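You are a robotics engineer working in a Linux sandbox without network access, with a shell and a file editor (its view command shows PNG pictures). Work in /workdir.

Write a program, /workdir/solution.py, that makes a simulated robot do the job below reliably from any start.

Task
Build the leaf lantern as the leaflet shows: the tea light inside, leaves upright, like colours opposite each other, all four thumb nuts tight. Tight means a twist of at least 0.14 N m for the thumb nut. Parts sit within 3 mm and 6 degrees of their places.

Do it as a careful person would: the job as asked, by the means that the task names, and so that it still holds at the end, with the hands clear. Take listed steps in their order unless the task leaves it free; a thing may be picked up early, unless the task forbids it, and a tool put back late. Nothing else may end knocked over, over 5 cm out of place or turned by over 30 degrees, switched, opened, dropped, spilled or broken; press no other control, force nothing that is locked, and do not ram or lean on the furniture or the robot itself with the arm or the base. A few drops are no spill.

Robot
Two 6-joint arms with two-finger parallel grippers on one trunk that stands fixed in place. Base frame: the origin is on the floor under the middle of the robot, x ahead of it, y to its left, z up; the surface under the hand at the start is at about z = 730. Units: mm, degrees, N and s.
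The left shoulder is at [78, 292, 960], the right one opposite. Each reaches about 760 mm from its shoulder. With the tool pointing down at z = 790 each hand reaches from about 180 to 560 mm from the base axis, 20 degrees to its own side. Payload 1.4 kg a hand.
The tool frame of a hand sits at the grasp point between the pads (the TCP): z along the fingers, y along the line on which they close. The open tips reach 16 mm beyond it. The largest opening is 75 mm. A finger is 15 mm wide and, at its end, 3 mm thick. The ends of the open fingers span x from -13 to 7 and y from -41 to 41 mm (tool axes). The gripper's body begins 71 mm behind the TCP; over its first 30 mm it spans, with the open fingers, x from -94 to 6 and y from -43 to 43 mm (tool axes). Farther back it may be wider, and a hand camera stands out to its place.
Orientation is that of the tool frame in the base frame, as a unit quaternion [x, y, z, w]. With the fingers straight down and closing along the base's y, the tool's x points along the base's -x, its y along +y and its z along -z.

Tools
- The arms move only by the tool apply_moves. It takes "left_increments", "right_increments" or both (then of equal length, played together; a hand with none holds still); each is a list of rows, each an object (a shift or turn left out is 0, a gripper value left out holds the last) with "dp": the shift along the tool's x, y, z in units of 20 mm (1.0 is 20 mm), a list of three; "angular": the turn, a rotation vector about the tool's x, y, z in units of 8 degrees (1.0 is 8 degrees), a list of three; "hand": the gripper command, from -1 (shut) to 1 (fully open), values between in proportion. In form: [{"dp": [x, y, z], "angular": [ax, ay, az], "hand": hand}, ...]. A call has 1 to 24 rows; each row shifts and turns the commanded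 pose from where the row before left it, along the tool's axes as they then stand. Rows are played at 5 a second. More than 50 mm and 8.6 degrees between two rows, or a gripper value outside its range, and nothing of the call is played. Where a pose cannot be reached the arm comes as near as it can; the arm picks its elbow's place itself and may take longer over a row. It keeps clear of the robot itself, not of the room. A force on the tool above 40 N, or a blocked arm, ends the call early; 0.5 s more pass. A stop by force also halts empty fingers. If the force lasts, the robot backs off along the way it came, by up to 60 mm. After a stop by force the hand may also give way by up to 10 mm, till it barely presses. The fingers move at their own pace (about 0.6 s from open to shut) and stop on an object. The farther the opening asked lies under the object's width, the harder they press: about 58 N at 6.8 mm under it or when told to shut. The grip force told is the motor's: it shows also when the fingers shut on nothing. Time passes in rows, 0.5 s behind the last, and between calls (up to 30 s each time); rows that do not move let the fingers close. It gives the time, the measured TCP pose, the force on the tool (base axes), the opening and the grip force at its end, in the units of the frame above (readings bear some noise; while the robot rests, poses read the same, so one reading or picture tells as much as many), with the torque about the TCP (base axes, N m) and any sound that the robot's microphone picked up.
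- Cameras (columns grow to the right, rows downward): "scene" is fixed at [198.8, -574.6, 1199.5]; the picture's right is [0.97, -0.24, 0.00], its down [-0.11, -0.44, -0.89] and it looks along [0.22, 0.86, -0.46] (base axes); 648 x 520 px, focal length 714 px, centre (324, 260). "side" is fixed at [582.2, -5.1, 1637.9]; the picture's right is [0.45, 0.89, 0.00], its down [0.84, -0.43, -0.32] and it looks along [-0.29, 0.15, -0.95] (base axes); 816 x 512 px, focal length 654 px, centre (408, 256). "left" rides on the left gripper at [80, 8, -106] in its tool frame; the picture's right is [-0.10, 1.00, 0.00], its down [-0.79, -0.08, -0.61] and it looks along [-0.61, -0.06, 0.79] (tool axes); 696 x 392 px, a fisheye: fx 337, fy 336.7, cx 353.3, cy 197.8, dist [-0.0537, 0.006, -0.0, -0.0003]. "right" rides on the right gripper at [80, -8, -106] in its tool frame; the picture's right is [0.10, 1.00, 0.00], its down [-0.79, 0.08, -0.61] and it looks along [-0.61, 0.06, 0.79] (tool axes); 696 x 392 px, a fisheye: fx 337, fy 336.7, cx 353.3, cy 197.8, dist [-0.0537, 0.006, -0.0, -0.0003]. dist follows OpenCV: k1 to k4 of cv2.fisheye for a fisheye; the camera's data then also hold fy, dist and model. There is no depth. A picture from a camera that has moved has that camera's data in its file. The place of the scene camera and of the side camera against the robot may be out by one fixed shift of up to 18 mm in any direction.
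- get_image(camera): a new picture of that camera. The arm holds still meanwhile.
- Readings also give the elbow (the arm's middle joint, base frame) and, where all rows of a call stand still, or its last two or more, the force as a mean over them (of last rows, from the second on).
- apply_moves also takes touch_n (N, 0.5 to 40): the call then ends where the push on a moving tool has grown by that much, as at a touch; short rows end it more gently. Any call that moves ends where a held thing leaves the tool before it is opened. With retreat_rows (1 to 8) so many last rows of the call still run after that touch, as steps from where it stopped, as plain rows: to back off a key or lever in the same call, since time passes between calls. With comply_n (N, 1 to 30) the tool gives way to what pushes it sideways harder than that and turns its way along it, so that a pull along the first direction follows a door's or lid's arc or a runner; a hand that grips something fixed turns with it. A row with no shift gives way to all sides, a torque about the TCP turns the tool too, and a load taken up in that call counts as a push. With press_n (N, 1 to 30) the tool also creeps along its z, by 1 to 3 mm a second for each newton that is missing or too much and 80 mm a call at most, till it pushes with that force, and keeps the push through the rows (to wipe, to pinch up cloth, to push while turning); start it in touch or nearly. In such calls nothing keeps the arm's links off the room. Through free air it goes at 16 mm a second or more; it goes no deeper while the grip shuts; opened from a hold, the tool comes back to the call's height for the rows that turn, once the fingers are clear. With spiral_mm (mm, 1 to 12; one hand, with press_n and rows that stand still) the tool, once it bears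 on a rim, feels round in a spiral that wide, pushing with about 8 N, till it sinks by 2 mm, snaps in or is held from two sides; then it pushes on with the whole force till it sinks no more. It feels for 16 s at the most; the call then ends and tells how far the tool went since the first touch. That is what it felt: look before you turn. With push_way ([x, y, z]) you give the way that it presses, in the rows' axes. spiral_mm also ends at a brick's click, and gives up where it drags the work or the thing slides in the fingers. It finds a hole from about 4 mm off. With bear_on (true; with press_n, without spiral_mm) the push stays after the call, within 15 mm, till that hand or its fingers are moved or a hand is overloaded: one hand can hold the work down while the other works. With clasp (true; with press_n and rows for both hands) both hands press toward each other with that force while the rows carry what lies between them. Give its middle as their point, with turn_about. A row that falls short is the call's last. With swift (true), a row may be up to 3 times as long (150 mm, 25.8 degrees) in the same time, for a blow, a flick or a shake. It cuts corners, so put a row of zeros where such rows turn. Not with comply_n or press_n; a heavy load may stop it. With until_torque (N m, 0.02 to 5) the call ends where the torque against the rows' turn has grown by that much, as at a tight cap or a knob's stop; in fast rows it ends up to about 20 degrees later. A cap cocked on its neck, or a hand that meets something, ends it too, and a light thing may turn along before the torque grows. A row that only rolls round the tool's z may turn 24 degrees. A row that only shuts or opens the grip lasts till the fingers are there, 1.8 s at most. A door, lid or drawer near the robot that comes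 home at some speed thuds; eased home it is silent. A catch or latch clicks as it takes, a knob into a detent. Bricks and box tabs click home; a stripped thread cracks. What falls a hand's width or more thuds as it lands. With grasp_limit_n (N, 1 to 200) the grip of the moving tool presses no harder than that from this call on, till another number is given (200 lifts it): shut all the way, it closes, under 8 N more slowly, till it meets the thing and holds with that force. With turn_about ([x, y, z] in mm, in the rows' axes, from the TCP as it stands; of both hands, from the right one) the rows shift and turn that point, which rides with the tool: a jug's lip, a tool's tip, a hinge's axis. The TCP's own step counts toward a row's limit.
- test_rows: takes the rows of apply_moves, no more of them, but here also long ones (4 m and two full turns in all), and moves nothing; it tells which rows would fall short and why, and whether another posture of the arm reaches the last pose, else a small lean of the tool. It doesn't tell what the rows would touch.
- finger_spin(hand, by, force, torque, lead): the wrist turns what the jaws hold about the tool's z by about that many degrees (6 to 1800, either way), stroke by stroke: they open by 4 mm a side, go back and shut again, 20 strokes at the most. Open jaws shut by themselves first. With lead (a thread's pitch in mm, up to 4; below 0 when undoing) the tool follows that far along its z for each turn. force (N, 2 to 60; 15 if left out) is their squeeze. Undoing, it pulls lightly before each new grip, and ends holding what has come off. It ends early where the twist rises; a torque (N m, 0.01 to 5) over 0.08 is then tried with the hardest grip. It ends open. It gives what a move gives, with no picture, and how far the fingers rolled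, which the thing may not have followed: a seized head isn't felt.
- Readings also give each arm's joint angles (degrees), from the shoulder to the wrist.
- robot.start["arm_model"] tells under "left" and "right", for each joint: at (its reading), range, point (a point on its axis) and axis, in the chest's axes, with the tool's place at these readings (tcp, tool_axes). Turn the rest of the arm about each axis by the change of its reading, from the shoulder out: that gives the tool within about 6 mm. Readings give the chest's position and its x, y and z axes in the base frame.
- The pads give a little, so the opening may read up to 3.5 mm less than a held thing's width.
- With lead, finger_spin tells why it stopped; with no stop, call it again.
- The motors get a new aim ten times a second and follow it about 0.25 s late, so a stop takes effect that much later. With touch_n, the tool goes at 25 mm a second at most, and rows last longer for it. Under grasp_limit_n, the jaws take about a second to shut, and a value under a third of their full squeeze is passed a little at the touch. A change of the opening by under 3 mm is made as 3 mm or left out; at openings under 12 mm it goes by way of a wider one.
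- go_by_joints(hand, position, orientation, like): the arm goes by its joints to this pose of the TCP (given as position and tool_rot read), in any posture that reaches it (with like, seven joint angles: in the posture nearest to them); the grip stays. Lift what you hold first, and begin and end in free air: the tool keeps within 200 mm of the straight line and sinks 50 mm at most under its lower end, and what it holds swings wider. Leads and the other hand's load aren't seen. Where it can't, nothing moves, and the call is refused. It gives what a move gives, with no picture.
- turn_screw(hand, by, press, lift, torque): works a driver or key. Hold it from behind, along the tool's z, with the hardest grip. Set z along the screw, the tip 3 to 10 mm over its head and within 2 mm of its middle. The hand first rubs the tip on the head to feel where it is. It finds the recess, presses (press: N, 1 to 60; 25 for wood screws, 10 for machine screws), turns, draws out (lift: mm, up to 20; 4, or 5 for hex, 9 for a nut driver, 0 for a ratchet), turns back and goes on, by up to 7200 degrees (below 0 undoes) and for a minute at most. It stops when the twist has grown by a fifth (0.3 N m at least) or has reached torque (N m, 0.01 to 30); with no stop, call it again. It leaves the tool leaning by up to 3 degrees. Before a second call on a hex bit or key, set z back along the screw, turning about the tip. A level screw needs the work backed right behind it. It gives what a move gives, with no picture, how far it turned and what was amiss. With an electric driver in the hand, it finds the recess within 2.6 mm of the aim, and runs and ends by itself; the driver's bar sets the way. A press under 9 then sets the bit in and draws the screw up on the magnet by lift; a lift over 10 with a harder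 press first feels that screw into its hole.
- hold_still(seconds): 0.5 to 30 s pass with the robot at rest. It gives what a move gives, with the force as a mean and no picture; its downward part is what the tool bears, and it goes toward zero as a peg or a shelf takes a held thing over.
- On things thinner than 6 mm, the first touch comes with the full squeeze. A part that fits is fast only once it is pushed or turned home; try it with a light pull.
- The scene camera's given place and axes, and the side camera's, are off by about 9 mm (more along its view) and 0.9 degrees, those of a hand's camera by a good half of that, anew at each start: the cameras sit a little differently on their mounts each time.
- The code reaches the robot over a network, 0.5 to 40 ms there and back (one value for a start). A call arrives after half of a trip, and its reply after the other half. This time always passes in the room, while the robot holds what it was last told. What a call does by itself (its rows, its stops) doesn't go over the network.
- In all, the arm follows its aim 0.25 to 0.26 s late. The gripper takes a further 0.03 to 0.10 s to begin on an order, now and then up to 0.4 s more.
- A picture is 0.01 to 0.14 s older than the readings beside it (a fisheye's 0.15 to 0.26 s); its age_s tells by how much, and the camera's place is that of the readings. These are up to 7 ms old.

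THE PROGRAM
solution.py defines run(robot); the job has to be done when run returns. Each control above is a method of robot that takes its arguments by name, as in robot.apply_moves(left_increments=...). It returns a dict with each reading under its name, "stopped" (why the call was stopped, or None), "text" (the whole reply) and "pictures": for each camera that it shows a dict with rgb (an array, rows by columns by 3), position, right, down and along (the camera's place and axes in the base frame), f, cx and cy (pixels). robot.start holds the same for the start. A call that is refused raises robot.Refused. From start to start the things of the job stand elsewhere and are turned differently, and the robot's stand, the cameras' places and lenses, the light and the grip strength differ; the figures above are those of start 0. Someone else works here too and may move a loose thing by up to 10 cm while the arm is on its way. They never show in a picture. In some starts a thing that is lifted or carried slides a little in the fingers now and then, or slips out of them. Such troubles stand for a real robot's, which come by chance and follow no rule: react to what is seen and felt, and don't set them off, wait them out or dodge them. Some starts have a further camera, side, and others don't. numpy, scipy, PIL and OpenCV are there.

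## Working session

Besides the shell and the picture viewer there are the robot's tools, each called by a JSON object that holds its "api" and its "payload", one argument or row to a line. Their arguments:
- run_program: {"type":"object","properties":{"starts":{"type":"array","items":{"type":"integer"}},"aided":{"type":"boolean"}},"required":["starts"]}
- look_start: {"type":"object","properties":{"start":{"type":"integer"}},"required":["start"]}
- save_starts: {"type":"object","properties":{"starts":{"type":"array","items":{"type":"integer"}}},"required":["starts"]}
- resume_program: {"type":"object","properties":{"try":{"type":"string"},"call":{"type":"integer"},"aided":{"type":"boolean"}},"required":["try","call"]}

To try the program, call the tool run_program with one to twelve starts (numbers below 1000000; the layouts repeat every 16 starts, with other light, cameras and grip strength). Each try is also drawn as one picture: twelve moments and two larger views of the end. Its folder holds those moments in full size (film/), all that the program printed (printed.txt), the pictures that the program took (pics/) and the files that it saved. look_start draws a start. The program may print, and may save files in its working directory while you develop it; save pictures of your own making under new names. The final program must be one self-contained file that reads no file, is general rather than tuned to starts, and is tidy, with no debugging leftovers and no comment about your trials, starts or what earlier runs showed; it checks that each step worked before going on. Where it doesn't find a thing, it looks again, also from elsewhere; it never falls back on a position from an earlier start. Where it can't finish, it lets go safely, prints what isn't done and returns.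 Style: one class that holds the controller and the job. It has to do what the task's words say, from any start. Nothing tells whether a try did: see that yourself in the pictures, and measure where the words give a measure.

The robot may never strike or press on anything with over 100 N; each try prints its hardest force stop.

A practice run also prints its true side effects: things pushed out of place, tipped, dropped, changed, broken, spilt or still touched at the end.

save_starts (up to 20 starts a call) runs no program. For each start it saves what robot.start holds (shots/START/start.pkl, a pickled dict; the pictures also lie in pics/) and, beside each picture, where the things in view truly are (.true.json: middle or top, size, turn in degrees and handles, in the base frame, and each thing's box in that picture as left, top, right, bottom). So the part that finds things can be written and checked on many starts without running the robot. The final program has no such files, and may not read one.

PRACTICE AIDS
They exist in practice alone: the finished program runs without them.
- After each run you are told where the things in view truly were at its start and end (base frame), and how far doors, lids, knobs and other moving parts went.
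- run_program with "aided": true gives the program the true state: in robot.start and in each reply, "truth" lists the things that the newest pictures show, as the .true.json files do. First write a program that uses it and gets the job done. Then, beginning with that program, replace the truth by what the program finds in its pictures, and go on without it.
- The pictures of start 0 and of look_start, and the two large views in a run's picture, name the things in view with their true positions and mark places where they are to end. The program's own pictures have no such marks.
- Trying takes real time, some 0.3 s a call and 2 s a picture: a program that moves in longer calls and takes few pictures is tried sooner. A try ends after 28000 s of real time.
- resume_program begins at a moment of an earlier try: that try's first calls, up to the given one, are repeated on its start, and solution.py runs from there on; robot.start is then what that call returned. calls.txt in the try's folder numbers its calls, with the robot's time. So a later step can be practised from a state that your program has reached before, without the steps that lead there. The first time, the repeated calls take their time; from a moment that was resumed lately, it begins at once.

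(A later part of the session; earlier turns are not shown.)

```bash
cd /workdir; cat src/c_class.py src/d_vision.py
```

```text
# An arm is off by: fixed offsets of its joints, their play and sag at the present posture, the
# place of the robot against the board, and the place of the fingers on the wrist.
ARM_DOUBT = np.array([0.3, 0.5, 0.5, 2.5, 2.0, 3.0, 0.12, 0.04, 0.07, 0.13, 0.13, 0.1,
                      25, 25, 4, 0.5, 0.7, 4, 0.8, 0.8, 0.8, 0.2, 0.2, 0.2])
PLAY_RANGE = np.array([0.5, 25, 25, 25, 25, 25])     # joint travel over which the play is forgotten
LOOK_DOUBT = np.array([0.2, 0.2, 0.2, 0.04, 0.04, 0.04])
IN_GRIP = np.array([0.6, 0.3, 0.6, 0.4, 1.5, 0.6])   # how a thing can move between the pads
SEATED = np.array([0.4, 0.4, 0.4, 0.3, 0.3, 0.8])    # how a part can move in its seat
ON_ROD = np.array([0.1, 0.1, 1.0, 0.05, 0.05, 0.01])  # how a nut can move on its rod
FLAT = np.array([1.0, 1.0, 0.02, 0.01, 0.01, 1.0])   # how a thing that lies flat can move
TIPPED = np.array([1.0, 1.0, 0.3, 0.3, 0.3, 1.0])    # and one that lies across an edge

# Poses of the left hand, as position, heading and tilt in the robot's frame; the right one mirrors them.
REST = ((290, 420, 970), 0, 0)
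VANTAGES = (((400, 280, 940), 0, 5), ((420, 100, 940), 0, 10), ((350, 30, 940), 5, 8), ((310, 150, 950), -10, 12),
            ((260, 150, 950), -90, -10), ((440, 180, 940), -75, 10), ((420, 360, 950), -80, 0),
            ((270, 330, 950), -90, -10), ((250, 20, 945), -80, 0), ((340, 110, 930), -35, 20), ((300, 150, 950), 70, 0), ((300, 330, 950), 0, -5))


def mirrored(hand, position, yaw, tilt):
    return pointing(np.multiply(position, [1, SIDE[hand], 1]), SIDE[hand] * yaw, tilt)


class LanternBuilder:
    """The controller of both arms, and the job."""

    class Trouble(Exception):
        """A step did not work."""

    def __init__(self, robot):
        self.robot, self.reply = robot, robot.start
        self.parts, self.arms, self.missing = {}, {}, {}
        self.site, self.red, self.tight = pose(MAT), set(), set()
        for hand in HANDS:
            reading = self.reading(hand)
            self.arms[hand] = SimpleNamespace(
                aim=reading, angles=joints_of(hand, reading)[0], opening=None, offsets=np.zeros(6), play=np.zeros(6),
                stand=np.eye(4), tool=np.eye(4), spread=np.diag(ARM_DOUBT ** 2), mount=None, load=None, held_width=0.0, watching=False)
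            self.add(hand, None, reading)
        self.note(robot.start)

    # ------------------------------------------------------------------------ where the hands truly are

    def reading(self, hand):
        return pose(self.reply[hand + "_position"], Rotation.from_quat(self.reply[hand + "_tool_rot"]).as_matrix())

    def width(self, hand):
        return self.reply[hand + "_grip_width"]

    def true_pose(self, hand, reading, change=np.zeros(24)):
        """Where the tool is, over the board, when it reads like this."""
        arm = self.arms[hand]
        angles = joints_of(hand, reading)[0]
        bent = inverse(tool_of(hand, angles)) @ tool_of(hand, angles + arm.offsets + arm.play + change[:6] + change[6:12])
        return nudged(np.eye(4), change[12:18]) @ arm.stand @ reading @ bent @ nudged(arm.tool, change[18:])

    def reading_for(self, hand, goal, rounds=3):
        reading = inverse(self.arms[hand].stand) @ goal
        for _ in range(rounds):
            reading = reading @ inverse(self.true_pose(hand, reading)) @ goal
        return reading

    def sensitivity(self, hand):
        reading = self.reading(hand)
        here = self.true_pose(hand, reading)
        return np.array([twist_between(here, self.true_pose(hand, reading, 0.01 * change)) for change in np.eye(24)]).T / 0.01

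    def expected(self, hand):
        effect = self.sensitivity(hand)
        return self.true_pose(hand, self.reading(hand)), effect @ self.arms[hand].spread @ effect.T + np.diag(LOOK_DOUBT ** 2)

    def learn(self, hand, mean, spread):
        """Kalman update of the arm's errors with the pose that a look has given the hand."""
        arm, seen = self.arms[hand], self.parts[hand]
        gain = arm.spread @ self.sensitivity(hand).T @ np.linalg.inv(spread)
        change = gain @ twist_between(mean, seen.local)
        arm.spread = arm.spread - gain @ (spread - seen.spread) @ gain.T
        arm.offsets, arm.play = arm.offsets + change[:6], arm.play + change[6:12]
        arm.stand, arm.tool = nudged(np.eye(4), change[12:18]) @ arm.stand, nudged(arm.tool, change[18:])

    def note(self, reply):
        """Takes in the readings of a reply."""
        self.reply = reply
        for hand, arm in self.arms.items():
            angles = joints_of(hand, self.reading(hand))[0]
            kept = np.ones(24)
            kept[6:12] = np.exp(-np.maximum(np.abs(angles - arm.angles) - 0.05, 0) / PLAY_RANGE)
            arm.angles, arm.play = angles, arm.play * kept[6:12]
            arm.spread = arm.spread * np.outer(kept, kept) + np.diag((1 - kept ** 2) * ARM_DOUBT ** 2)
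            self.parts[hand].local = self.true_pose(hand, self.reading(hand))
            if arm.opening is None or abs(arm.opening - self.width(hand)) > 0.4:
                arm.opening = self.width(hand)
                self.parts[hand].form = gripper_shape(arm.opening)

    # ------------------------------------------------------------------------ moving

    def run_rows(self, hand, aims, opening=None, rest=1, pace=35.0, swing=8.0, **options):
        """Leads the commanded pose through these poses. Returns whether the torque that the options name ended it."""
        arm = self.arms[hand]
        steps, last = [], arm.aim
        for aim in aims:
            twist = twist_between(last, aim)
            count = int(max(length(twist[:3]) / pace, length(twist[3:]) / swing)) + 1
            steps += [between(last, aim, (k + 1) / count) for k in range(count)]
            last = aim
        steps += [last] * rest
        while steps:
            batch, steps = steps[:24], steps[24:]
            twists = [twist_between(a, b) for a, b in zip([arm.aim] + batch, batch)]
            rows = [{"dp": (twist[:3] / 20).round(6).tolist(), "angular": (twist[3:] / 8).round(6).tolist()} for twist in twists]
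            if opening is not None:
                rows[0]["hand"] = float(np.clip(opening / 37.5 - 1, -1, 1))
            self.note(self.robot.apply_moves(**{hand + "_increments": rows}, **options))
            cut_short = self.reply["stopped"] or any("out of reach" in key for key in self.reply)
            arm.aim = self.reading(hand) if cut_short else batch[-1]
            self.check_load(hand)
            if "torque grew" in (self.reply["stopped"] or ""):
                return True
            if cut_short:
                raise self.Trouble(f"the {hand} hand did not get there: {self.reply['stopped'] or 'out of reach'}")
        return False

    def check_load(self, hand):
        name = self.arms[hand].load
        if name and (self.width(hand) < self.arms[hand].held_width - 1.4 or "left the tool" in (self.reply["stopped"] or "")):
            self.arms[hand].load = None
            self.lose(name, "slipped out of the fingers")

    def go(self, hand, goal, **options):
        self.run_rows(hand, [self.reading_for(hand, goal)], **options)

    def set_opening(self, hand, opening, **options):
        self.run_rows(hand, [], opening, **options)

    def correct(self, hand, goal, gain=1.0, **options):
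        """A short move from where the hand truly is, which keeps the lead of the command over the tool."""
        here = self.where(hand)
        step = inverse(self.reading_for(hand, here)) @ self.reading_for(hand, between(here, goal, gain))
        self.run_rows(hand, [self.arms[hand].aim @ step], **options)

    # ------------------------------------------------------------------------ keeping clear

    def skyline(self, margin, without=(), floor=TABLE, extra=()):
        """Height of what stands around, grown sideways by the margin, as a function of points."""
        bodies = [np.c_[rectangle(*BOARD), np.zeros(4)], np.c_[rectangle(95, 95, *MAT[:2]), np.ones(4)], *extra]
        for name, part in self.parts.items():
            if not set(self.chain(name)) & {*HANDS, *without}:
                bodies += [place(self.where(name), body.points) for body in part.form.solids]
        heights, corner = np.full((901, 1301), TABLE, np.float32), np.array([500, 650])
        for points in sorted(bodies, key=lambda points: points[:, 2].max()):
            cv2.fillConvexPoly(heights, cv2.convexHull((16 * (points[:, :2] + corner)[:, ::-1]).astype(np.int32)), points[:, 2].max(), shift=4)
        heights = np.maximum(cv2.dilate(heights, cv2.getStructuringElement(cv2.MORPH_ELLIPSE, (2 * margin + 1,) * 2)), floor)

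        def height(points):
            cells = np.clip((points[..., :2] + corner + 0.5).astype(int), 0, [900, 1300])
            return heights[cells[..., 0], cells[..., 1]]
        return height

    def bulk(self, hand, opening):
        """Points all over the hand and its load, in the tool frame."""
        loads = [place(inverse(self.where(hand)) @ self.where(name), part.kind.skin)
                 for name, part in self.parts.items() if hand in list(self.chain(name))[1:]]
        return np.vstack([gripper_skin(round(opening)), *loads])

    @staticmethod
    def headroom(bulk, goals, skyline):
        return min((points[:, 2] - skyline(points)).min() for points in (place(goal, bulk) for goal in goals))

    def reach(self, hand, goals):
        """About how many mm the hardest of these poses lies within the arm's reach."""
        return min(joints_of(hand, self.reading_for(hand, goal, 1))[1] for goal in goals)

    def gap(self, hand, goals, others):
        """Distance between the arms, with this hand at any of the goals and the other one at any of the others."""
        mine, theirs = (np.vstack([self.balls(arm, step) for step in steps]) for arm, steps in ((hand, goals), (OTHER[hand], others)))
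        return (length(mine[:, None, :3] - theirs[:, :3]) - mine[:, 3:] - theirs[:, 3]).min()

    def balls(self, hand, goal):
        balls = arm_balls(hand, self.reading_for(hand, goal, 1))
        balls[:, :3] = place(self.arms[hand].stand, balls[:, :3])
        return np.vstack([balls, np.r_[place(goal, 25 * Z), 85]]) if self.arms[hand].load else balls

    def park(self, hand):
        rest = mirrored(hand, *REST)
        if length(twist_between(rest, self.arms[hand].aim)) > 20:
            self.travel(hand, self.true_pose(hand, rest), polite=False)

    def make_room(self, hand, goals):
        if self.gap(hand, goals, [self.where(OTHER[hand])]) < 28:
            self.park(OTHER[hand])

    def travel(self, hand, goal, opening=None, polite=True):
        """Takes the hand from one pose in free air to another, on an arc over whatever is in between."""
        aim, self.arms[hand].watching = self.reading_for(hand, goal), False
        start, end = joints_of(hand, self.arms[hand].aim)[0], joints_of(hand, aim)[0]
        bulk, tight, wide = self.bulk(hand, opening or self.width(hand)), self.skyline(1), self.skyline(10, floor=28)
        shares = np.linspace(0, 1, 41)[1:, None]
        best = (np.inf, None)
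        for rise, ramp, draw in [(0, 1, 0)] + [(rise, ramp, draw) for rise in (6, 12, 20, 30) for ramp in (0.4, 0.15) for draw in (0, 0.7)]:
            if rise >= best[0]:
                break
            arch = np.minimum(np.minimum(shares, 1 - shares) / ramp, 1)
            onward = shares if rise == 0 else np.clip((shares - 0.3 * ramp) / (1 - 0.6 * ramp), 0, 1)
            path = start + onward * (end - start) + arch * rise * np.array([0, -1, draw * 0.5, draw * 0.5, 0, 0])
            path = [tool_of(hand, angles) for angles in np.clip(path, JOINT_LOW, JOINT_HIGH)]
            points = np.array([place(self.true_pose(hand, step), bulk) for step in path])
            cost = rise + 2 * np.clip(12 - (points[..., 2] - wide(points)).min(1), 0, 25).sum()
            if cost < best[0] and (points[..., 2] > tight(points)).all():
                best = (cost, path)
        if best[1] is None:
            raise self.Trouble(f"there is no free way for the {hand} hand")
        if polite:
            self.make_room(hand, [self.true_pose(hand, step) for step in best[1][3::2]])
        aims, last = [], self.arms[hand].aim
        for step, following in zip(best[1], best[1][1:]):
            twist = twist_between(last, following)
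            if length(twist[:3]) > 30 or length(twist[3:]) > 7.5:
                aims.append(step)
                last = step
        self.run_rows(hand, aims + [aim], opening)

    # ------------------------------------------------------------------------ seeing

    def add(self, name, form, local, parent=None, slack=None):
        self.parts[name] = SimpleNamespace(kind=KINDS.get(name.rstrip("0123")), form=form, local=local, parent=parent, rest=None, slack=slack,
                                           spread=np.zeros((6, 6)), support=0.0, marks=0.0)

    def chain(self, name):
        while name:
            yield name
            name = self.parts[name].parent

    def family(self, name):
        """The part and all that moves with it."""
        return [other for other in self.parts if name in self.chain(other)]

    def where(self, name):
        frame = np.eye(4)
        for link in self.chain(name):
            frame = self.parts[link].local @ frame
        return frame

    def attach(self, name, parent):
        """From now on the part moves with that parent."""
        part = self.parts[name]
        part.local, part.parent = inverse(self.where(parent)) @ self.where(name), parent

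    def eye(self, view):
        return self.where(view.hand) @ self.arms[view.hand].mount if view.hand else view.eye

    def freeze(self, view):
        """Keeps a view good for later, when its hand has moved on."""
        clear = view.inside.astype(np.uint8)
        for hand in HANDS:
            for body in self.parts[hand].form.solids:
                points = place(inverse(self.eye(view)) @ self.where(hand), body.points)
                points = (points[:, None, None] + np.linspace(0, 1, 5)[:, None] * (points[:, None] - points[:, None, None])).reshape(-1, 3)
                points = points[points[:, 2] > 0.3 * length(points)]
                if len(points) > 2:
                    cv2.fillConvexPoly(clear, cv2.convexHull(project(view.lens, points).astype(np.int32)), 0)
        view.eye, view.inside, view.hand = self.eye(view), cv2.erode(clear, np.ones((7, 7))) > 0, None
        return view

    @staticmethod
    def develop(hand, picture):
        rgb = picture["rgb"].astype(np.float32)
        rows, columns = np.indices(rgb.shape[:2])
        inside = np.hypot(columns - picture["cx"], rows - picture["cy"]) < 0.99 * picture["f"]
        inside[:3], inside[-3:], inside[:, :3], inside[:, -3:] = False, False, False, False
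        return SimpleNamespace(hand=hand, lens=picture, rgb=rgb, inside=inside)

    def in_sight(self, view, points):
        """Pixels of the points, and which of them the picture shows."""
        eye = self.eye(view)
        pixels = project(view.lens, place(inverse(eye), points))
        height, width = view.inside.shape
        cells = np.clip(pixels.round().astype(int), 0, [width - 1, height - 1])
        shown = view.inside[cells[:, 1], cells[:, 0]]
        for name, part in self.parts.items():
            if name in HANDS and not view.hand:
                continue
            frame = inverse(self.where(name))
            rest = np.nonzero(shown)[0]
            local, origin = place(frame, points[rest]), place(frame, eye[:3, 3])
            blocked = hidden(part.form, origin, local, -0.4)
            if name in HANDS:
                near = length(local) < 40
                blocked |= ~near & hidden(part.form, origin, local, 1.5)
            shown[rest[blocked]] = False
        return pixels, shown

    def match(self, view, names, reach):
        """Pairs the samples on the outlines of these parts with edges found within reach pixels."""
        eye = self.eye(view)
        rows, owners = [], []
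        for name in names:
            frame, form = self.where(name), self.parts[name].form
            points, tangents, outward, dark = outline(form, place(inverse(frame), eye[:3, 3]))
            rows.append(np.hstack([points, place(frame, points), tangents @ frame[:3, :3].T, outward @ frame[:3, :3].T, dark[:, None]]))
            owners += [name] * len(points)
        rows, owners = np.vstack(rows), np.array(owners)
        pixels, shown = self.in_sight(view, rows[:, 3:6])
        local, points, tangents, outward, dark = np.split(rows[shown], [3, 6, 9, 12], 1)
        pixels, owners, dark = pixels[shown], owners[shown], dark[:, 0] > 0
        if not len(pixels):
            return None
        along, outside = (project(view.lens, place(inverse(eye), points + 0.2 * way)) - pixels for way in (tangents, outward))
        density = np.minimum(length(along) / 0.2, 1.0)
        along = unit(along)
        across = along[:, ::-1] * [1, -1]
        across[(across * outside).sum(1) < 0] *= -1
        crease = length(outward) == 0

        # A crease close beside another edge would be mistaken for it.
        a, b = cKDTree(pixels).query_pairs(max(3.5, min(reach, 6)), output_type="ndarray").T
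        beside = (np.abs((along[a] * along[b]).sum(1)) > 0.9) & (np.abs(((pixels[a] - pixels[b]) * across[a]).sum(1)) > 0.6)
        crowded = np.zeros(len(pixels), bool)
        crowded[a[beside]] = crowded[b[beside]] = True

        steps = np.arange(-reach - 1.25, reach + 1.3, 0.5)
        profile = 0
        for slide in (-0.8, 0, 0.8):
            spots = (pixels[:, None] + steps[:, None] * across[:, None] + slide * along[:, None]).astype(np.float32)
            profile = profile + cv2.remap(view.rgb, spots, None, cv2.INTER_CUBIC, borderMode=cv2.BORDER_REPLICATE) / 3
        light = (np.maximum(profile, 0) / 255) ** 2.2
        change = profile[:, 3:] - profile[:, :-3]
        slope, contrast = length(light[:, 3:] - light[:, :-3]), length(change)[:, 1:-1]
        offsets = (steps[3:] + steps[:-3])[1:-1] / 2
        peak = (slope[:, 1:-1] >= slope[:, :-2]) & (slope[:, 1:-1] > slope[:, 2:])
        brighter = np.maximum(change[..., 0], change[..., 0] - change[..., 2])[:, 1:-1] > 0
        peak &= np.where((dark & ~crease)[:, None], brighter | (contrast < 15), True)
        peak &= np.where((dark & crease)[:, None], contrast < 60, True)
        score = peak * np.sqrt(contrast) * np.exp(-0.5 * (offsets / reach) ** 2)
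        index, best = np.arange(len(pixels)), score.argmax(1)
        low, top, high = (slope[index, best + k] for k in range(3))
        offset = offsets[best] + 0.25 * (low - high) / np.minimum(low - 2 * top + high, -1e-9)
        strength = np.where(score.max(1) > 0, contrast[index, best], 0)
        usable = ~(crease & crowded)
        weight = usable * (strength > 5) * density * np.minimum(strength / 20, 1) ** 2
        return SimpleNamespace(view=view, owners=owners, local=local, across=across, weight=weight, telling=usable * density * ~crease,
                               pixels=pixels + np.clip(offset, -reach - 1, reach + 1)[:, None] * across)

    def misfit(self, marks, free):
        """Distances from the outlines to their edges, in pixels, and how they change with the free poses."""
        eye = self.eye(marks.view)
        points = np.zeros_like(marks.local)
        links = {}
        for name in set(marks.owners):
            own = marks.owners == name
            points[own] = place(self.where(name), marks.local[own])
            for link in self.chain(name):
                links[link] = links.get(link, 0) + own
        links[marks.view.hand] = links.get(marks.view.hand, 0) - np.ones(len(points))
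        pixels = project(marks.view.lens, place(inverse(eye), points + np.vstack([np.zeros(3), 0.01 * np.eye(3)])[:, None]))
        errors = ((pixels - marks.pixels) * marks.across).sum(-1)
        gradient = (errors[1:] - errors[0]).T / 0.01
        jacobian = np.zeros((len(points), len(free), 6))
        for slot, name in enumerate(free):
            if name in links:
                frame = self.where(name)
                pull = gradient @ frame[:3, :3] * links[name][:, None]
                jacobian[:, slot] = np.hstack([pull, np.radians(np.cross(place(inverse(frame), points), pull))])
        return errors[0], jacobian.reshape(len(points), -1)

    def fit(self, views, priors, names, reaches):
        """Moves parts and hands until the outlines of the named parts lie on the edges in the pictures.

        priors gives, for each one that may move, its likeliest pose and the covariance of that."""
        stiffness = block_diag(*[np.linalg.inv(spread) for _, spread in priors.values()])
        for reach in reaches:
            found = [marks for marks in (self.match(view, names, reach) for view in views) if marks]
            tolerance = max(0.5, reach / 4)
            for _ in range(3):
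                normal = stiffness.copy()
                pull = stiffness @ np.concatenate([twist_between(mean, self.parts[name].local) for name, (mean, _) in priors.items()])
                for marks in found:
                    errors, jacobian = self.misfit(marks, priors)
                    weight = marks.weight / (1 + (errors / tolerance) ** 2) ** 1.5 / (1.5 * tolerance) ** 2
                    normal += jacobian.T @ (jacobian * weight[:, None])
                    pull += jacobian.T @ (weight * errors)
                for name, step in zip(priors, np.linalg.solve(normal, -pull).reshape(-1, 6)):
                    self.parts[name].local = nudged(self.parts[name].local, step)
        spread = np.linalg.inv(normal)
        for slot, name in enumerate(priors):
            self.parts[name].spread = spread[6 * slot:6 * slot + 6, 6 * slot:6 * slot + 6]
        agreed = [(marks, (np.abs(self.misfit(marks, priors)[0]) < 1.0) & (marks.weight > 0)) for marks in found]
        for name in names:
            part = self.parts[name]
            part.marks = sum((marks.telling * (marks.owners == name)).sum() for marks in found)
            part.support = sum((marks.telling * good * (marks.owners == name)).sum() for marks, good in agreed) / max(part.marks, 1e-9)
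        return found

    def snap(self, hand):
        return self.develop(hand, self.robot.get_image(camera=hand)["pictures"][hand])

    def study(self, views, names, reaches=(6, 3, 2), slack=None):
        """Fits the hands and the named parts to the views, and teaches the arms' models what that shows."""
        hands = [view.hand for view in views if view.hand]
        priors = {hand: self.expected(hand) for hand in hands}
        for name in names:
            part = self.parts[name]
            give = (slack or {}).get(name, part.slack)
            held = part.parent in HANDS
            priors[name] = (part.local if part.rest is None else part.rest,
                            carried_spread(inverse(part.local) @ pose(PAD) if held else np.eye(4), give))
        found = self.fit(views, priors, ["board", *names], reaches)
        if self.parts["board"].support > 0.6:
            for hand in hands:
                self.learn(hand, *priors[hand])
        return found

    def agreement(self, name):
        """Share of the outlines of a part and its family that lay on edges at the last fit, and how much of them was in sight."""
        parts = [self.parts[other] for other in self.family(name)]
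        marks = sum(part.marks for part in parts)
        return sum(part.support * part.marks for part in parts) / max(marks, 1e-9), marks

    def regain(self, views, name, guesses):
        """Tries other poses for a part that fits badly. Returns whether one was clearly better."""
        part = self.parts[name]
        spread = carried_spread(inverse(part.local) @ pose(PAD) if part.parent in HANDS else np.eye(4), 3 * np.array(part.slack))
        best, before = (self.agreement(name)[0] + 0.1, part.local), part.local
        for guess in guesses:
            part.local = guess
            self.fit(views, {name: (guess, spread)}, self.family(name), (8, 4, 2))
            share, marks = self.agreement(name)
            if share > max(best[0], 0.55) and marks > 20:
                best = (share, part.local)
        part.local = best[1]
        return part.local is not before
```

```bash
cd /workdir; cat src/e_find.py src/f_survey.py src/g_plan.py
```

```text
    # ------------------------------------------------------------------------ finding things

    def plan_view(self, view, frame, half_x, half_y, cell):
        """The picture laid onto the level plane of the frame, and where that plane can be seen."""
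        xs, ys = np.arange(-half_x, half_x + cell / 2, cell), np.arange(-half_y, half_y + cell / 2, cell)
        grid = np.stack(np.broadcast_arrays(xs[:, None], ys, 0.0), -1)
        pixels = project(view.lens, place(inverse(self.eye(view)) @ frame, grid)).astype(np.float32)
        seen = cv2.remap(view.inside.astype(np.uint8), pixels, None, cv2.INTER_NEAREST) > 0
        return SimpleNamespace(rgb=cv2.remap(view.rgb, pixels, None, cv2.INTER_LINEAR), seen=seen, pixels=pixels, grid=grid, cell=cell, frame=frame)

    @staticmethod
    def materials(plan):
        """Where a plan view shows wood, the green mat, black, white or brass, judged against the wood."""
        red, green, blue = np.moveaxis(2.2 * np.log(plan.rgb + 4), -1, 0)
        tones = np.stack([green, green - red, blue - green], -1)
        warm = plan.seen & (tones[..., 1] < -0.2) & (plan.rgb[..., 0] > 100)
        if warm.sum() < 50:
            warm = np.ones_like(warm)
        level, greener, bluer = np.moveaxis(tones - np.median(tones[warm], 0), -1, 0)
        kinds = {"wood": (level > -0.8) & (np.abs(greener) < 0.25) & (np.abs(bluer) < 0.5),
                 "mat": (level < -0.7) & (greener > 0.22) & (bluer < 0.45),
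                 "black": (level < -1.3) & (greener > 0.15) & (bluer >= 0.45),
                 "white": (level > -0.6) & (greener > 0.2) & (bluer > 0.45),
                 "brass": (bluer < -0.35) & (greener < 0.3)}
        return {kind: (found & plan.seen).astype(np.float32) for kind, found in kinds.items()}

    @staticmethod
    def best_square(plan, layers, yaws):
        """The place and yaw at which square bands (map, from, to) are best filled, and how well."""
        reach = int(1.42 * max(outer for _, _, outer in layers) / plan.cell)
        offsets = np.stack(np.meshgrid(*[np.arange(-reach, reach + 1) * plan.cell] * 2, indexing="ij"), -1)
        best = (-1.0, None)
        for yaw in yaws:
            distance = np.abs(offsets @ turn(Z * yaw)[:2, :2]).max(-1)
            score = 1.0
            for layer, inner, outer in layers:
                band = ((distance >= inner) & (distance < outer)).astype(np.float32)
                filled, seen = (cv2.filter2D(image, -1, band / band.sum(), borderType=cv2.BORDER_CONSTANT)
                                for image in (layer, plan.seen.astype(np.float32)))
                score = score * np.maximum(filled, 0) / (seen + 0.15) * 1.15
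            cell = np.unravel_index(score.argmax(), score.shape)
            if score[cell] > best[0]:
                best = (score[cell], plan.frame @ upright(plan.grid[cell], yaw))
        return best

    def spot_board(self, view):
        """Score and pose of the board, as far as the pose of the view's hand is right."""
        plan = self.plan_view(self.freeze(copy(view)), self.arms[view.hand].stand @ upright([450, 0, BOARD_TOP]), 300, 400, 4)
        kinds = self.materials(plan)
        score, middle = self.best_square(plan, [(kinds["mat"] + kinds["black"], 0, 70), (kinds["mat"], 70, 93), (kinds["wood"], 100, 120)],
                                         range(-20, 21, 4))
        return score, middle @ pose(-MAT * [1, 1, 0])

    def edge_map(self, views, frame, half_x, half_y):
        """Edges that the views agree on in the level plane of the frame, as complex numbers of twice their direction."""
        total, weights = 0j, 0.3
        for view in views:
            plan = self.plan_view(view, frame, half_x, half_y, CELL)
            detail = np.minimum(np.minimum(*(length(np.gradient(plan.pixels, axis=axis)) for axis in (0, 1))), 1.5)
            along_x, along_y = np.gradient(cv2.GaussianBlur(np.log(plan.rgb + 15), (0, 0), 0.8), axis=(0, 1))
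            slope = along_x + 1j * along_y
            weight = plan.seen * detail ** 2
            total = total + weight * (slope ** 2).sum(-1) / ((np.abs(slope) ** 2).sum(-1) + 0.05 ** 2)
            weights = weights + weight
        return total / weights, plan.grid

    def candidates(self, views, stance, centre, half_x, half_y):
        """Scores and poses, best first, at which a part might rest in this stance within that area."""
        edges, grid = self.edge_map(views, pose([*centre[:2], stance.height]), half_x + stance.radius, half_y + stance.radius)
        size = int(stance.radius / CELL) + 2
        scores = []
        for yaw in stance.yaws:
            points, tangents = (stance.edges[:, k:k + 3] @ turn(Z * yaw).T for k in (0, 3))
            stencil = np.zeros((2 * size + 1,) * 2, complex)
            np.add.at(stencil, tuple((points[:, :2] / CELL + size).round().astype(int).T), -(tangents @ [1, 1j, 0]) ** 2 / len(points))
            scores.append(sum(cv2.filter2D(np.float32(share(edges)), -1, share(stencil), borderType=cv2.BORDER_CONSTANT) for share in (np.real, np.imag)))
        score, yaw = np.max(scores, 0), np.array(stance.yaws)[np.argmax(scores, 0)]
        peaks = np.argwhere((score == cv2.dilate(score, np.ones((9, 9)))) & (score > 0.2))
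        found = [(score[i, j], upright(grid[i, j] + [*centre[:2], 0], yaw[i, j]) @ stance.frame) for i, j in peaks]
        return sorted(found, key=lambda entry: -entry[0])

    def locate(self, name, views):
        """Looks for a missing part all over the table in these views. Returns whether it is found."""
        part, taken, ground = self.missing[name], self.skyline(2), self.skyline(0, self.parts)
        middle = part.kind.skin.mean(0)
        guesses = [guess for stance in part.kind.stances for guess in self.candidates(views, stance, [0, 0], *(BOARD + 25))]
        guesses = sorted((guess for guess in guesses if taken(place(guess[1], middle)) < 5), key=lambda guess: -guess[0])
        self.parts[name], best = part, (0.25, None, None)
        for score, frame in guesses[:4]:
            points = place(frame, part.kind.skin)
            heights = ground(points[points[:, 2] < points[:, 2].min() + 1])
            flat = np.ptp(heights) == 0
            part.local = shifted(frame, heights.mean() * Z)
            doubt = carried_spread(pose(middle, frame[:3, :3].T), [3, 3, 0.02, 0.01, 0.01, 3] if flat else [3, 3, 2, 10, 10, 3])
            self.fit(views, {name: (part.local, doubt)}, [name], (6, 4, 3, 2, 2))
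            if part.support > 0.5 and score * part.support > best[0]:
                best = (score * part.support, part.local, FLAT if flat else TIPPED)
        if best[1] is None:
            del self.parts[name]
            return False
        part.local, part.slack = best[1:]
        del self.missing[name]
        return True

    def lose(self, name, reason):
        """Notes that a part's place is no longer known."""
        self.attach(name, None)
        part = self.parts[name]
        if name != "base":
            self.missing[name], part.rest = self.parts.pop(name), None
        raise self.Trouble(f"the {part.kind.title} {reason}")

    def viewpoints(self, point):
        """Hands and poses to look from: first round about the point, then all over the table."""
        skylines, near = [self.skyline(margin, floor=40) for margin in (10, 15)], []
        for bearing in (180, 100, 260, 140, 220):
            way = turn(Z * bearing) @ X
            options = [(self.strain(hand, goal, 0, 75, skylines), hand, goal) for hand in HANDS for distance, tilt in ((70, 0), (120, 12), (190, 28))
                       for goal in [pointing([*point[:2], 165] + distance * way, bearing + 180, tilt)]]
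            cost, hand, goal = min(options, key=lambda option: option[0])
            if cost < np.inf:
                near.append((hand, goal))
        return near[:3] + [(hand, self.true_pose(hand, mirrored(hand, *vantage))) for hand in HANDS for vantage in VANTAGES]

    def view_from(self, hand, goal):
        self.travel(hand, goal, 75)
        view = self.snap(hand)
        self.study([view], ["base"], (10, 6, 3, 2))
        return self.freeze(view)

    def search(self, name):
        """Looks for a missing part from one place after another."""
        views = []
        for hand, goal in self.viewpoints(self.missing[name].local[:3, 3]):
            views.append(self.view_from(hand, goal))
            if len(views) % 3 == 0 and self.locate(name, views):
                return
        raise self.Trouble(f"the {self.missing[name].kind.title} is nowhere to be seen")

    def redness(self, name, views):
        """How much redder than green the leaf on a pane looks."""
        points, total, weights = place(self.where(name), [[x, 0, z] for x in range(-18, 19, 3) for z in range(36, 76, 3)]), 0.0, 1e-9
        for view in views:
            normal = self.where(name)[:3, 1]
            facing = unit(self.eye(view)[:3, 3] - points[0]) @ normal
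            pixels, shown = self.in_sight(view, points + 2 * np.sign(facing) * normal)
            red, green, _ = view.rgb[tuple(pixels[shown].round().astype(int).T[::-1])].T
            total, weights = total + facing ** 2 * ((red - green) / (red + green + 20)).sum(), weights + facing ** 2 * shown.sum()
        return total / weights

    # ------------------------------------------------------------------------ getting to know the place

    def calibrate_camera(self, hand, views):
        """Finds how the camera sits on the hand from the fingers, the only thing that stays dark in all views."""
        view = self.develop(hand, dict(views[0].lens, rgb=np.max([view.rgb for view in views], 0)))
        self.arms[hand].mount = inverse(self.reading(hand)) @ camera_pose(views[-1].lens)
        parts, self.parts = self.parts, {}
        self.add(hand, shape([]), np.eye(4))
        self.add("fingers", shape([("edge", parts[hand].form.edges)], dark=True), np.eye(4), hand)
        self.fit([view], {"fingers": (np.eye(4), np.diag(np.square([3.5] * 3 + [0.35] * 3)))}, ["fingers"], (25, 16, 8, 4, 2))
        fingers, self.parts = self.parts["fingers"], parts
        if fingers.support > 0.8:
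            self.arms[hand].mount = inverse(fingers.local) @ self.arms[hand].mount
        return fingers.support > 0.8

    def lay_out(self, board):
        """Makes this pose of the board the origin of the job's frame."""
        for arm in self.arms.values():
            arm.stand = inverse(board) @ arm.stand
        self.note(self.reply)
        self.add("board", board_shape(), np.eye(4))
        self.add("room", room_shape(), np.eye(4))
        self.add("platform", platform_shape(), inverse(board))
        self.add("base", base_shape(), pose(MAT), slack=FLAT)
        for k in range(4):
            self.add(f"post{k}", post_shape(), pose([-50, 150 + 55 * k, 0]), slack=[0.5, 0.5, 0.05, 0.2, 0.2, 1.5])
            self.add(f"pane{k}", pane_shape(), pose([-5 + 45 * k, -235, 0], turn(-2 * Y) @ turn(90 * Z)), slack=[1.5, 0.7, 0.05, 1.5, 0.05, 0.7])
            for name in (f"post{k}", f"pane{k}"):
                self.parts[name].rest = self.parts[name].local
        for name in ("roof", "dome", "light", *NUTS):
            self.add(name, KINDS[name.rstrip("0123")].form, np.eye(4))
            self.missing[name] = self.parts.pop(name)

    def lock_on(self, view):
        """Fits a view whose pose is still rough. Returns whether the board fits."""
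        hand, landmarks = view.hand, ["board", "base", *(f"post{k}" for k in range(4))]
        prior = self.expected(hand)
        best = (0.0, prior[0])
        for start in (prior[0], inverse(self.spot_board(view)[1]) @ prior[0]):
            for reaches in ((24, 16, 10, 6), ()):
                self.parts[hand].local = start
                if reaches:
                    self.fit([view], {hand: prior}, ["board"], reaches)
                self.fit([view], {hand: prior}, landmarks, (12, 8, 5, 3, 2))
                agreement = sum(self.parts[name].support * self.parts[name].marks for name in landmarks)
                if agreement > best[0] and self.parts["board"].support > 0.7:
                    best = (agreement, self.parts[hand].local)
        self.parts[hand].local = best[1]
        if best[0] > 60:
            self.fit([view], {hand: prior}, landmarks, (2,))
            self.learn(hand, *prior)
        return best[0] > 60

    def get_bearings(self, hand, shots):
        """Finds where the arm stands against the board from pairs of a reply and a view. Returns the views that fit."""
        self.note(shots[-1][0])
        if not self.calibrate_camera(hand, [view for _, view in shots]):
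            return []
        views = []
        if "board" not in self.parts:
            spotted = []
            for reply, view in shots:
                self.note(reply)
                spotted.append(self.spot_board(view))
            self.lay_out(max(spotted, key=lambda entry: entry[0])[1])
        for last in (False, True):
            self.arms[hand].spread = np.diag(ARM_DOUBT ** 2) / (9 if last else 1)
            for reply, view in shots:
                self.note(reply)
                if self.lock_on(view) and last:
                    views.append(self.freeze(copy(view)))
        return views

    def survey(self):
        """Calibrates both hands, and finds the board and all that lies on it."""
        shots = {hand: [] for hand in HANDS}
        for hand in HANDS:
            self.run_rows(hand, [mirrored(hand, *REST)], 75)
        for vantages in (VANTAGES[:7], VANTAGES[7:]):
            views = {}
            for hand in HANDS:
                for vantage in vantages:
                    self.run_rows(hand, [mirrored(hand, *vantage)])
                    shots[hand].append((self.reply, self.snap(hand)))
                views[hand] = self.get_bearings(hand, shots[hand])
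                self.run_rows(hand, [mirrored(hand, *REST)])
            if min(map(len, views.values())) >= 4:
                views = views["left"] + views["right"]
                if all([self.locate(name, views) for name in list(self.missing)]) or len(shots["left"]) == len(VANTAGES):
                    self.study(views, ["base", *POSTS, *PANES])
                    self.red = set(sorted(PANES, key=lambda name: self.redness(name, views))[2:])
                    return
        raise self.Trouble("the cameras on the hands do not find the work board")

    # ------------------------------------------------------------------------ choosing how to take a part

    def strain(self, hand, goal, rise, opening, skylines):
        """How awkward it is to come down to this pose from rise mm above; infinite where that can't be done."""
        goals = [shifted(goal, height * Z) for height in (rise, 0)]
        joints = [joints_of(hand, self.reading_for(hand, step, 1)) for step in goals]
        margin = min(margin for _, margin in joints)
        if margin < 4:
            return np.inf
        tight, wide = (self.headroom(gripper_skin(opening), goals, skyline) for skyline in skylines)
        if tight < 0.5:
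            return np.inf
        platform = inverse(self.where("platform"))
        blind = hidden(self.parts["platform"].form, (platform @ goals[0] @ self.arms[hand].mount)[:3, 3], place(platform, [goal[:3, 3]]), 0)
        across = max(0, 40 - SIDE[hand] * (platform @ goal)[1, 3]) / 25
        return max(0, 30 - margin) / 4 + abs(joints[1][0][5]) / 40 + across + 4 * (wide < 0.5) + 8 * blind[0]

    def skylines(self, *without, extra=()):
        return [self.skyline(margin, without, extra=extra) for margin in (1, 6)]

    def seat_pose(self, seat):
        return self.where(seat.parent) @ seat.frame

    def best_turn(self, hand, name, grip, seat, skylines, opening):
        """Strain and pose of the part for the easiest of the like ways in which it can sit in the seat, held with this grip."""
        options = []
        for spin in self.parts[name].kind.turns:
            frame, strain = self.seat_pose(seat) @ spin, 0.0
            for yaw in range(0, seat.sweep + 1, 30):
                if strain < np.inf:
                    strain = max(strain, self.strain(hand, frame @ upright([0, 0, 0], -yaw) @ grip, seat.hover, opening, skylines))
            options.append((strain, spin))
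        return min(options, key=lambda option: option[0])

    def plan(self, name, target, limit=np.inf):
        """The hand and the grip that best take the part from where it is to the target seat; its cost is the limit if none does better."""
        kind, skylines = self.parts[name].kind, self.skylines(name)
        source, best = seat(np.eye(4), hover=max(kind.lift, 30), parent=name), SimpleNamespace(cost=limit, hand=None)
        for cost, grip in sorted(kind.grips, key=lambda entry: entry[0]):
            for hand in HANDS:
                if cost < best.cost:
                    first, spin = self.best_turn(hand, name, grip, source, skylines, kind.opening)
                    if cost + first < best.cost:
                        second, last_spin = self.best_turn(hand, name, grip, target, skylines, kind.release)
                        if cost + first + second < best.cost:
                            best = SimpleNamespace(cost=cost + first + second, name=name, hand=hand, grip=spin @ grip,
                                                   goal=self.seat_pose(target) @ last_spin @ grip)
        return best

    def ease(self, name, frame, skylines):
        """The least cost of taking the part from this pose."""
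        kind, best = self.parts[name].kind, np.inf
        for cost, grip in sorted(kind.grips, key=lambda entry: entry[0]):
            for hand in HANDS:
                if cost < best:
                    best = min(best, cost + self.best_turn(hand, name, grip, seat(frame, hover=kind.lift, parent=None), skylines, kind.opening)[0])
        return best

    def lookout(self, hand, work):
        """A pose from which the hand can watch the lantern, across the line of sight of the other one at work there."""
        skylines, best = [self.skyline(margin) for margin in (8, 15)], (np.inf, None)
        sight = unit((work[0] @ self.arms[OTHER[hand]].mount)[:2, 2])
        for distance in (190, 220, 260):
            for bearing in SIDE[hand] * np.arange(60, 166, 15):
                way = turn(Z * bearing) @ X
                goal = pointing(self.where("base")[:3, 3] + distance * way + (130 + 0.35 * distance) * Z, bearing + 180, 30)
                cost = distance / 15 + 12 * (way[:2] @ sight) ** 2 - 3 * (length(goal[:3, 3] - self.where(hand)[:3, 3]) < 12)
                cost += self.strain(hand, goal, 0, 75, skylines)
                if cost < best[0] and self.gap(hand, [goal], work) > 36:
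                    best = (cost, goal)
        return best[1]

    def plan_stroke(self, name):
        """The hand, the grip and the yaws, in order, for long and easy strokes on a nut."""
        axis, skylines, best = self.rod_axis(name, NUT_DOWN + 1.5), self.skylines(name), (np.inf, None)
        for hand in HANDS:
            for tilt in (0, 10, 20, 30):
                grip = grip_above(NUT_GRIP, tilt)
                strains = [self.strain(hand, axis @ upright([0, 0, 0], yaw) @ grip, 20, 32, skylines) for yaw in range(0, 360, 10)]
                worst = np.array(strains)
                for count in range(1, 18):
                    worst = np.maximum(worst, np.roll(strains, count))
                    cost = worst.min() + tilt / 10 + 160 / count
                    if cost < best[0]:
                        best = (cost, (hand, grip, 10.0 * worst.argmin(), 10.0 * (worst.argmin() - count)))
        if best[1] is None:
            raise self.Trouble("no hand can turn the thumb nut there")
        return best[1]

    # ------------------------------------------------------------------------ choosing where to work

    def lane(self, site):
        """The strip of board over which the base slides between its mat and the site."""
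        return np.vstack([place(frame, np.c_[rectangle(66, 66), np.full(4, 15)]) for frame in (pose(MAT), self.where("base"), site)])

    def surroundings(self, name, site):
        """Skylines as they will be when the part's turn comes."""
        lantern = place(pose(MAT) if name == "dome" else site, np.c_[rectangle(66, 66), np.full(4, 135)])
        return self.skylines(name, "base", extra=[lantern])

    def in_lane(self, names, site):
        """Which of these things stand in the way of the base."""
        lane = self.skyline(10, self.parts, extra=[self.lane(site)])
        return [name for name in names if lane(place(self.where(name), skin(self.parts[name].form))).max() > 5]

    def loose(self):
        return [name for name in ("light", *NUTS, "dome") if name in self.parts and not self.parts[name].parent]

    def choose_site(self):
        """Where the lantern can be built with the least trouble: the panes need it within close reach of the hands."""
        base, home, best = self.parts["base"], self.where("base"), (np.inf, None)
        spots = [place(self.where("platform"), [x, y, BOARD_TOP]) for x in (415, 395, 375) for y in range(-40, 61, 20)]
        for site in [home, *(pose(spot * [1, 1, 0]) for spot in spots)]:
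            if site is not home and (self.in_lane(["room", "roof", *POSTS, *PANES], site) or site[0, 3] < 72 - BOARD[0]):
                continue
            cost = (site is not home) * (8 + 4 * len(self.in_lane(self.loose(), site)) + length(site[:3, 3] - home[:3, 3]) / 50)
            base.local = site
            for place_for_pane in PANE_SEATS:
                cost += self.plan(PANES[1], place_for_pane, best[0] - cost).cost if cost < best[0] else 0
            base.local = home
            if cost < best[0]:
                best = (cost, site)
        if best[1] is None:
            raise self.Trouble("there is no place where the hands reach all round the lantern")
        return best[1]

    def plan_aside(self, name, onward=None):
        """A free spot for the part, and the plan for taking it there. From there it is easily taken, to the onward seat if one is given."""
        part, later = self.parts[name], self.surroundings(name, self.site)
        radius, start = length(part.kind.skin[:, :2]).max(), part.local
        taken = self.skyline(int(radius) + 22, [name], extra=[self.lane(self.site)])
        spots = np.mgrid[radius + 12 - BOARD[0]:BOARD[0] - radius:16, radius + 12 - BOARD[1]:BOARD[1] - radius:16, 0:1].reshape(3, -1).T
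        spots = spots[taken(spots) < 1.5]
        handy = length(place(inverse(self.where("platform")), spots)[:, :2] - [350, 0])
        spots = spots[np.argsort(length(spots - start[:3, 3]) + handy)]
        best, tried = (np.inf, None, None), []
        for spot in spots:
            if len(tried) > (5 if best[0] < np.inf else 40):
                break
            if self.skyline(int(radius), self.parts)(spot) > 0 or any(length(spot - other) < 30 for other in tried):
                continue
            tried.append(spot)
            target, cost = seat(pose(spot), hover=part.kind.lift, parent=None), self.ease(name, pose(spot), later)
            if onward and cost < best[0]:
                part.local = target.frame
                cost, part.local = self.plan(name, onward).cost, start
            if cost < best[0]:
                plan = self.plan(name, target, best[0] - cost)
                if plan.hand:
                    best = (cost + plan.cost, plan, target)
        if best[1] is None:
            raise self.Trouble(f"no hand can take the {part.kind.title} from where it is")
        return best[1:]
```

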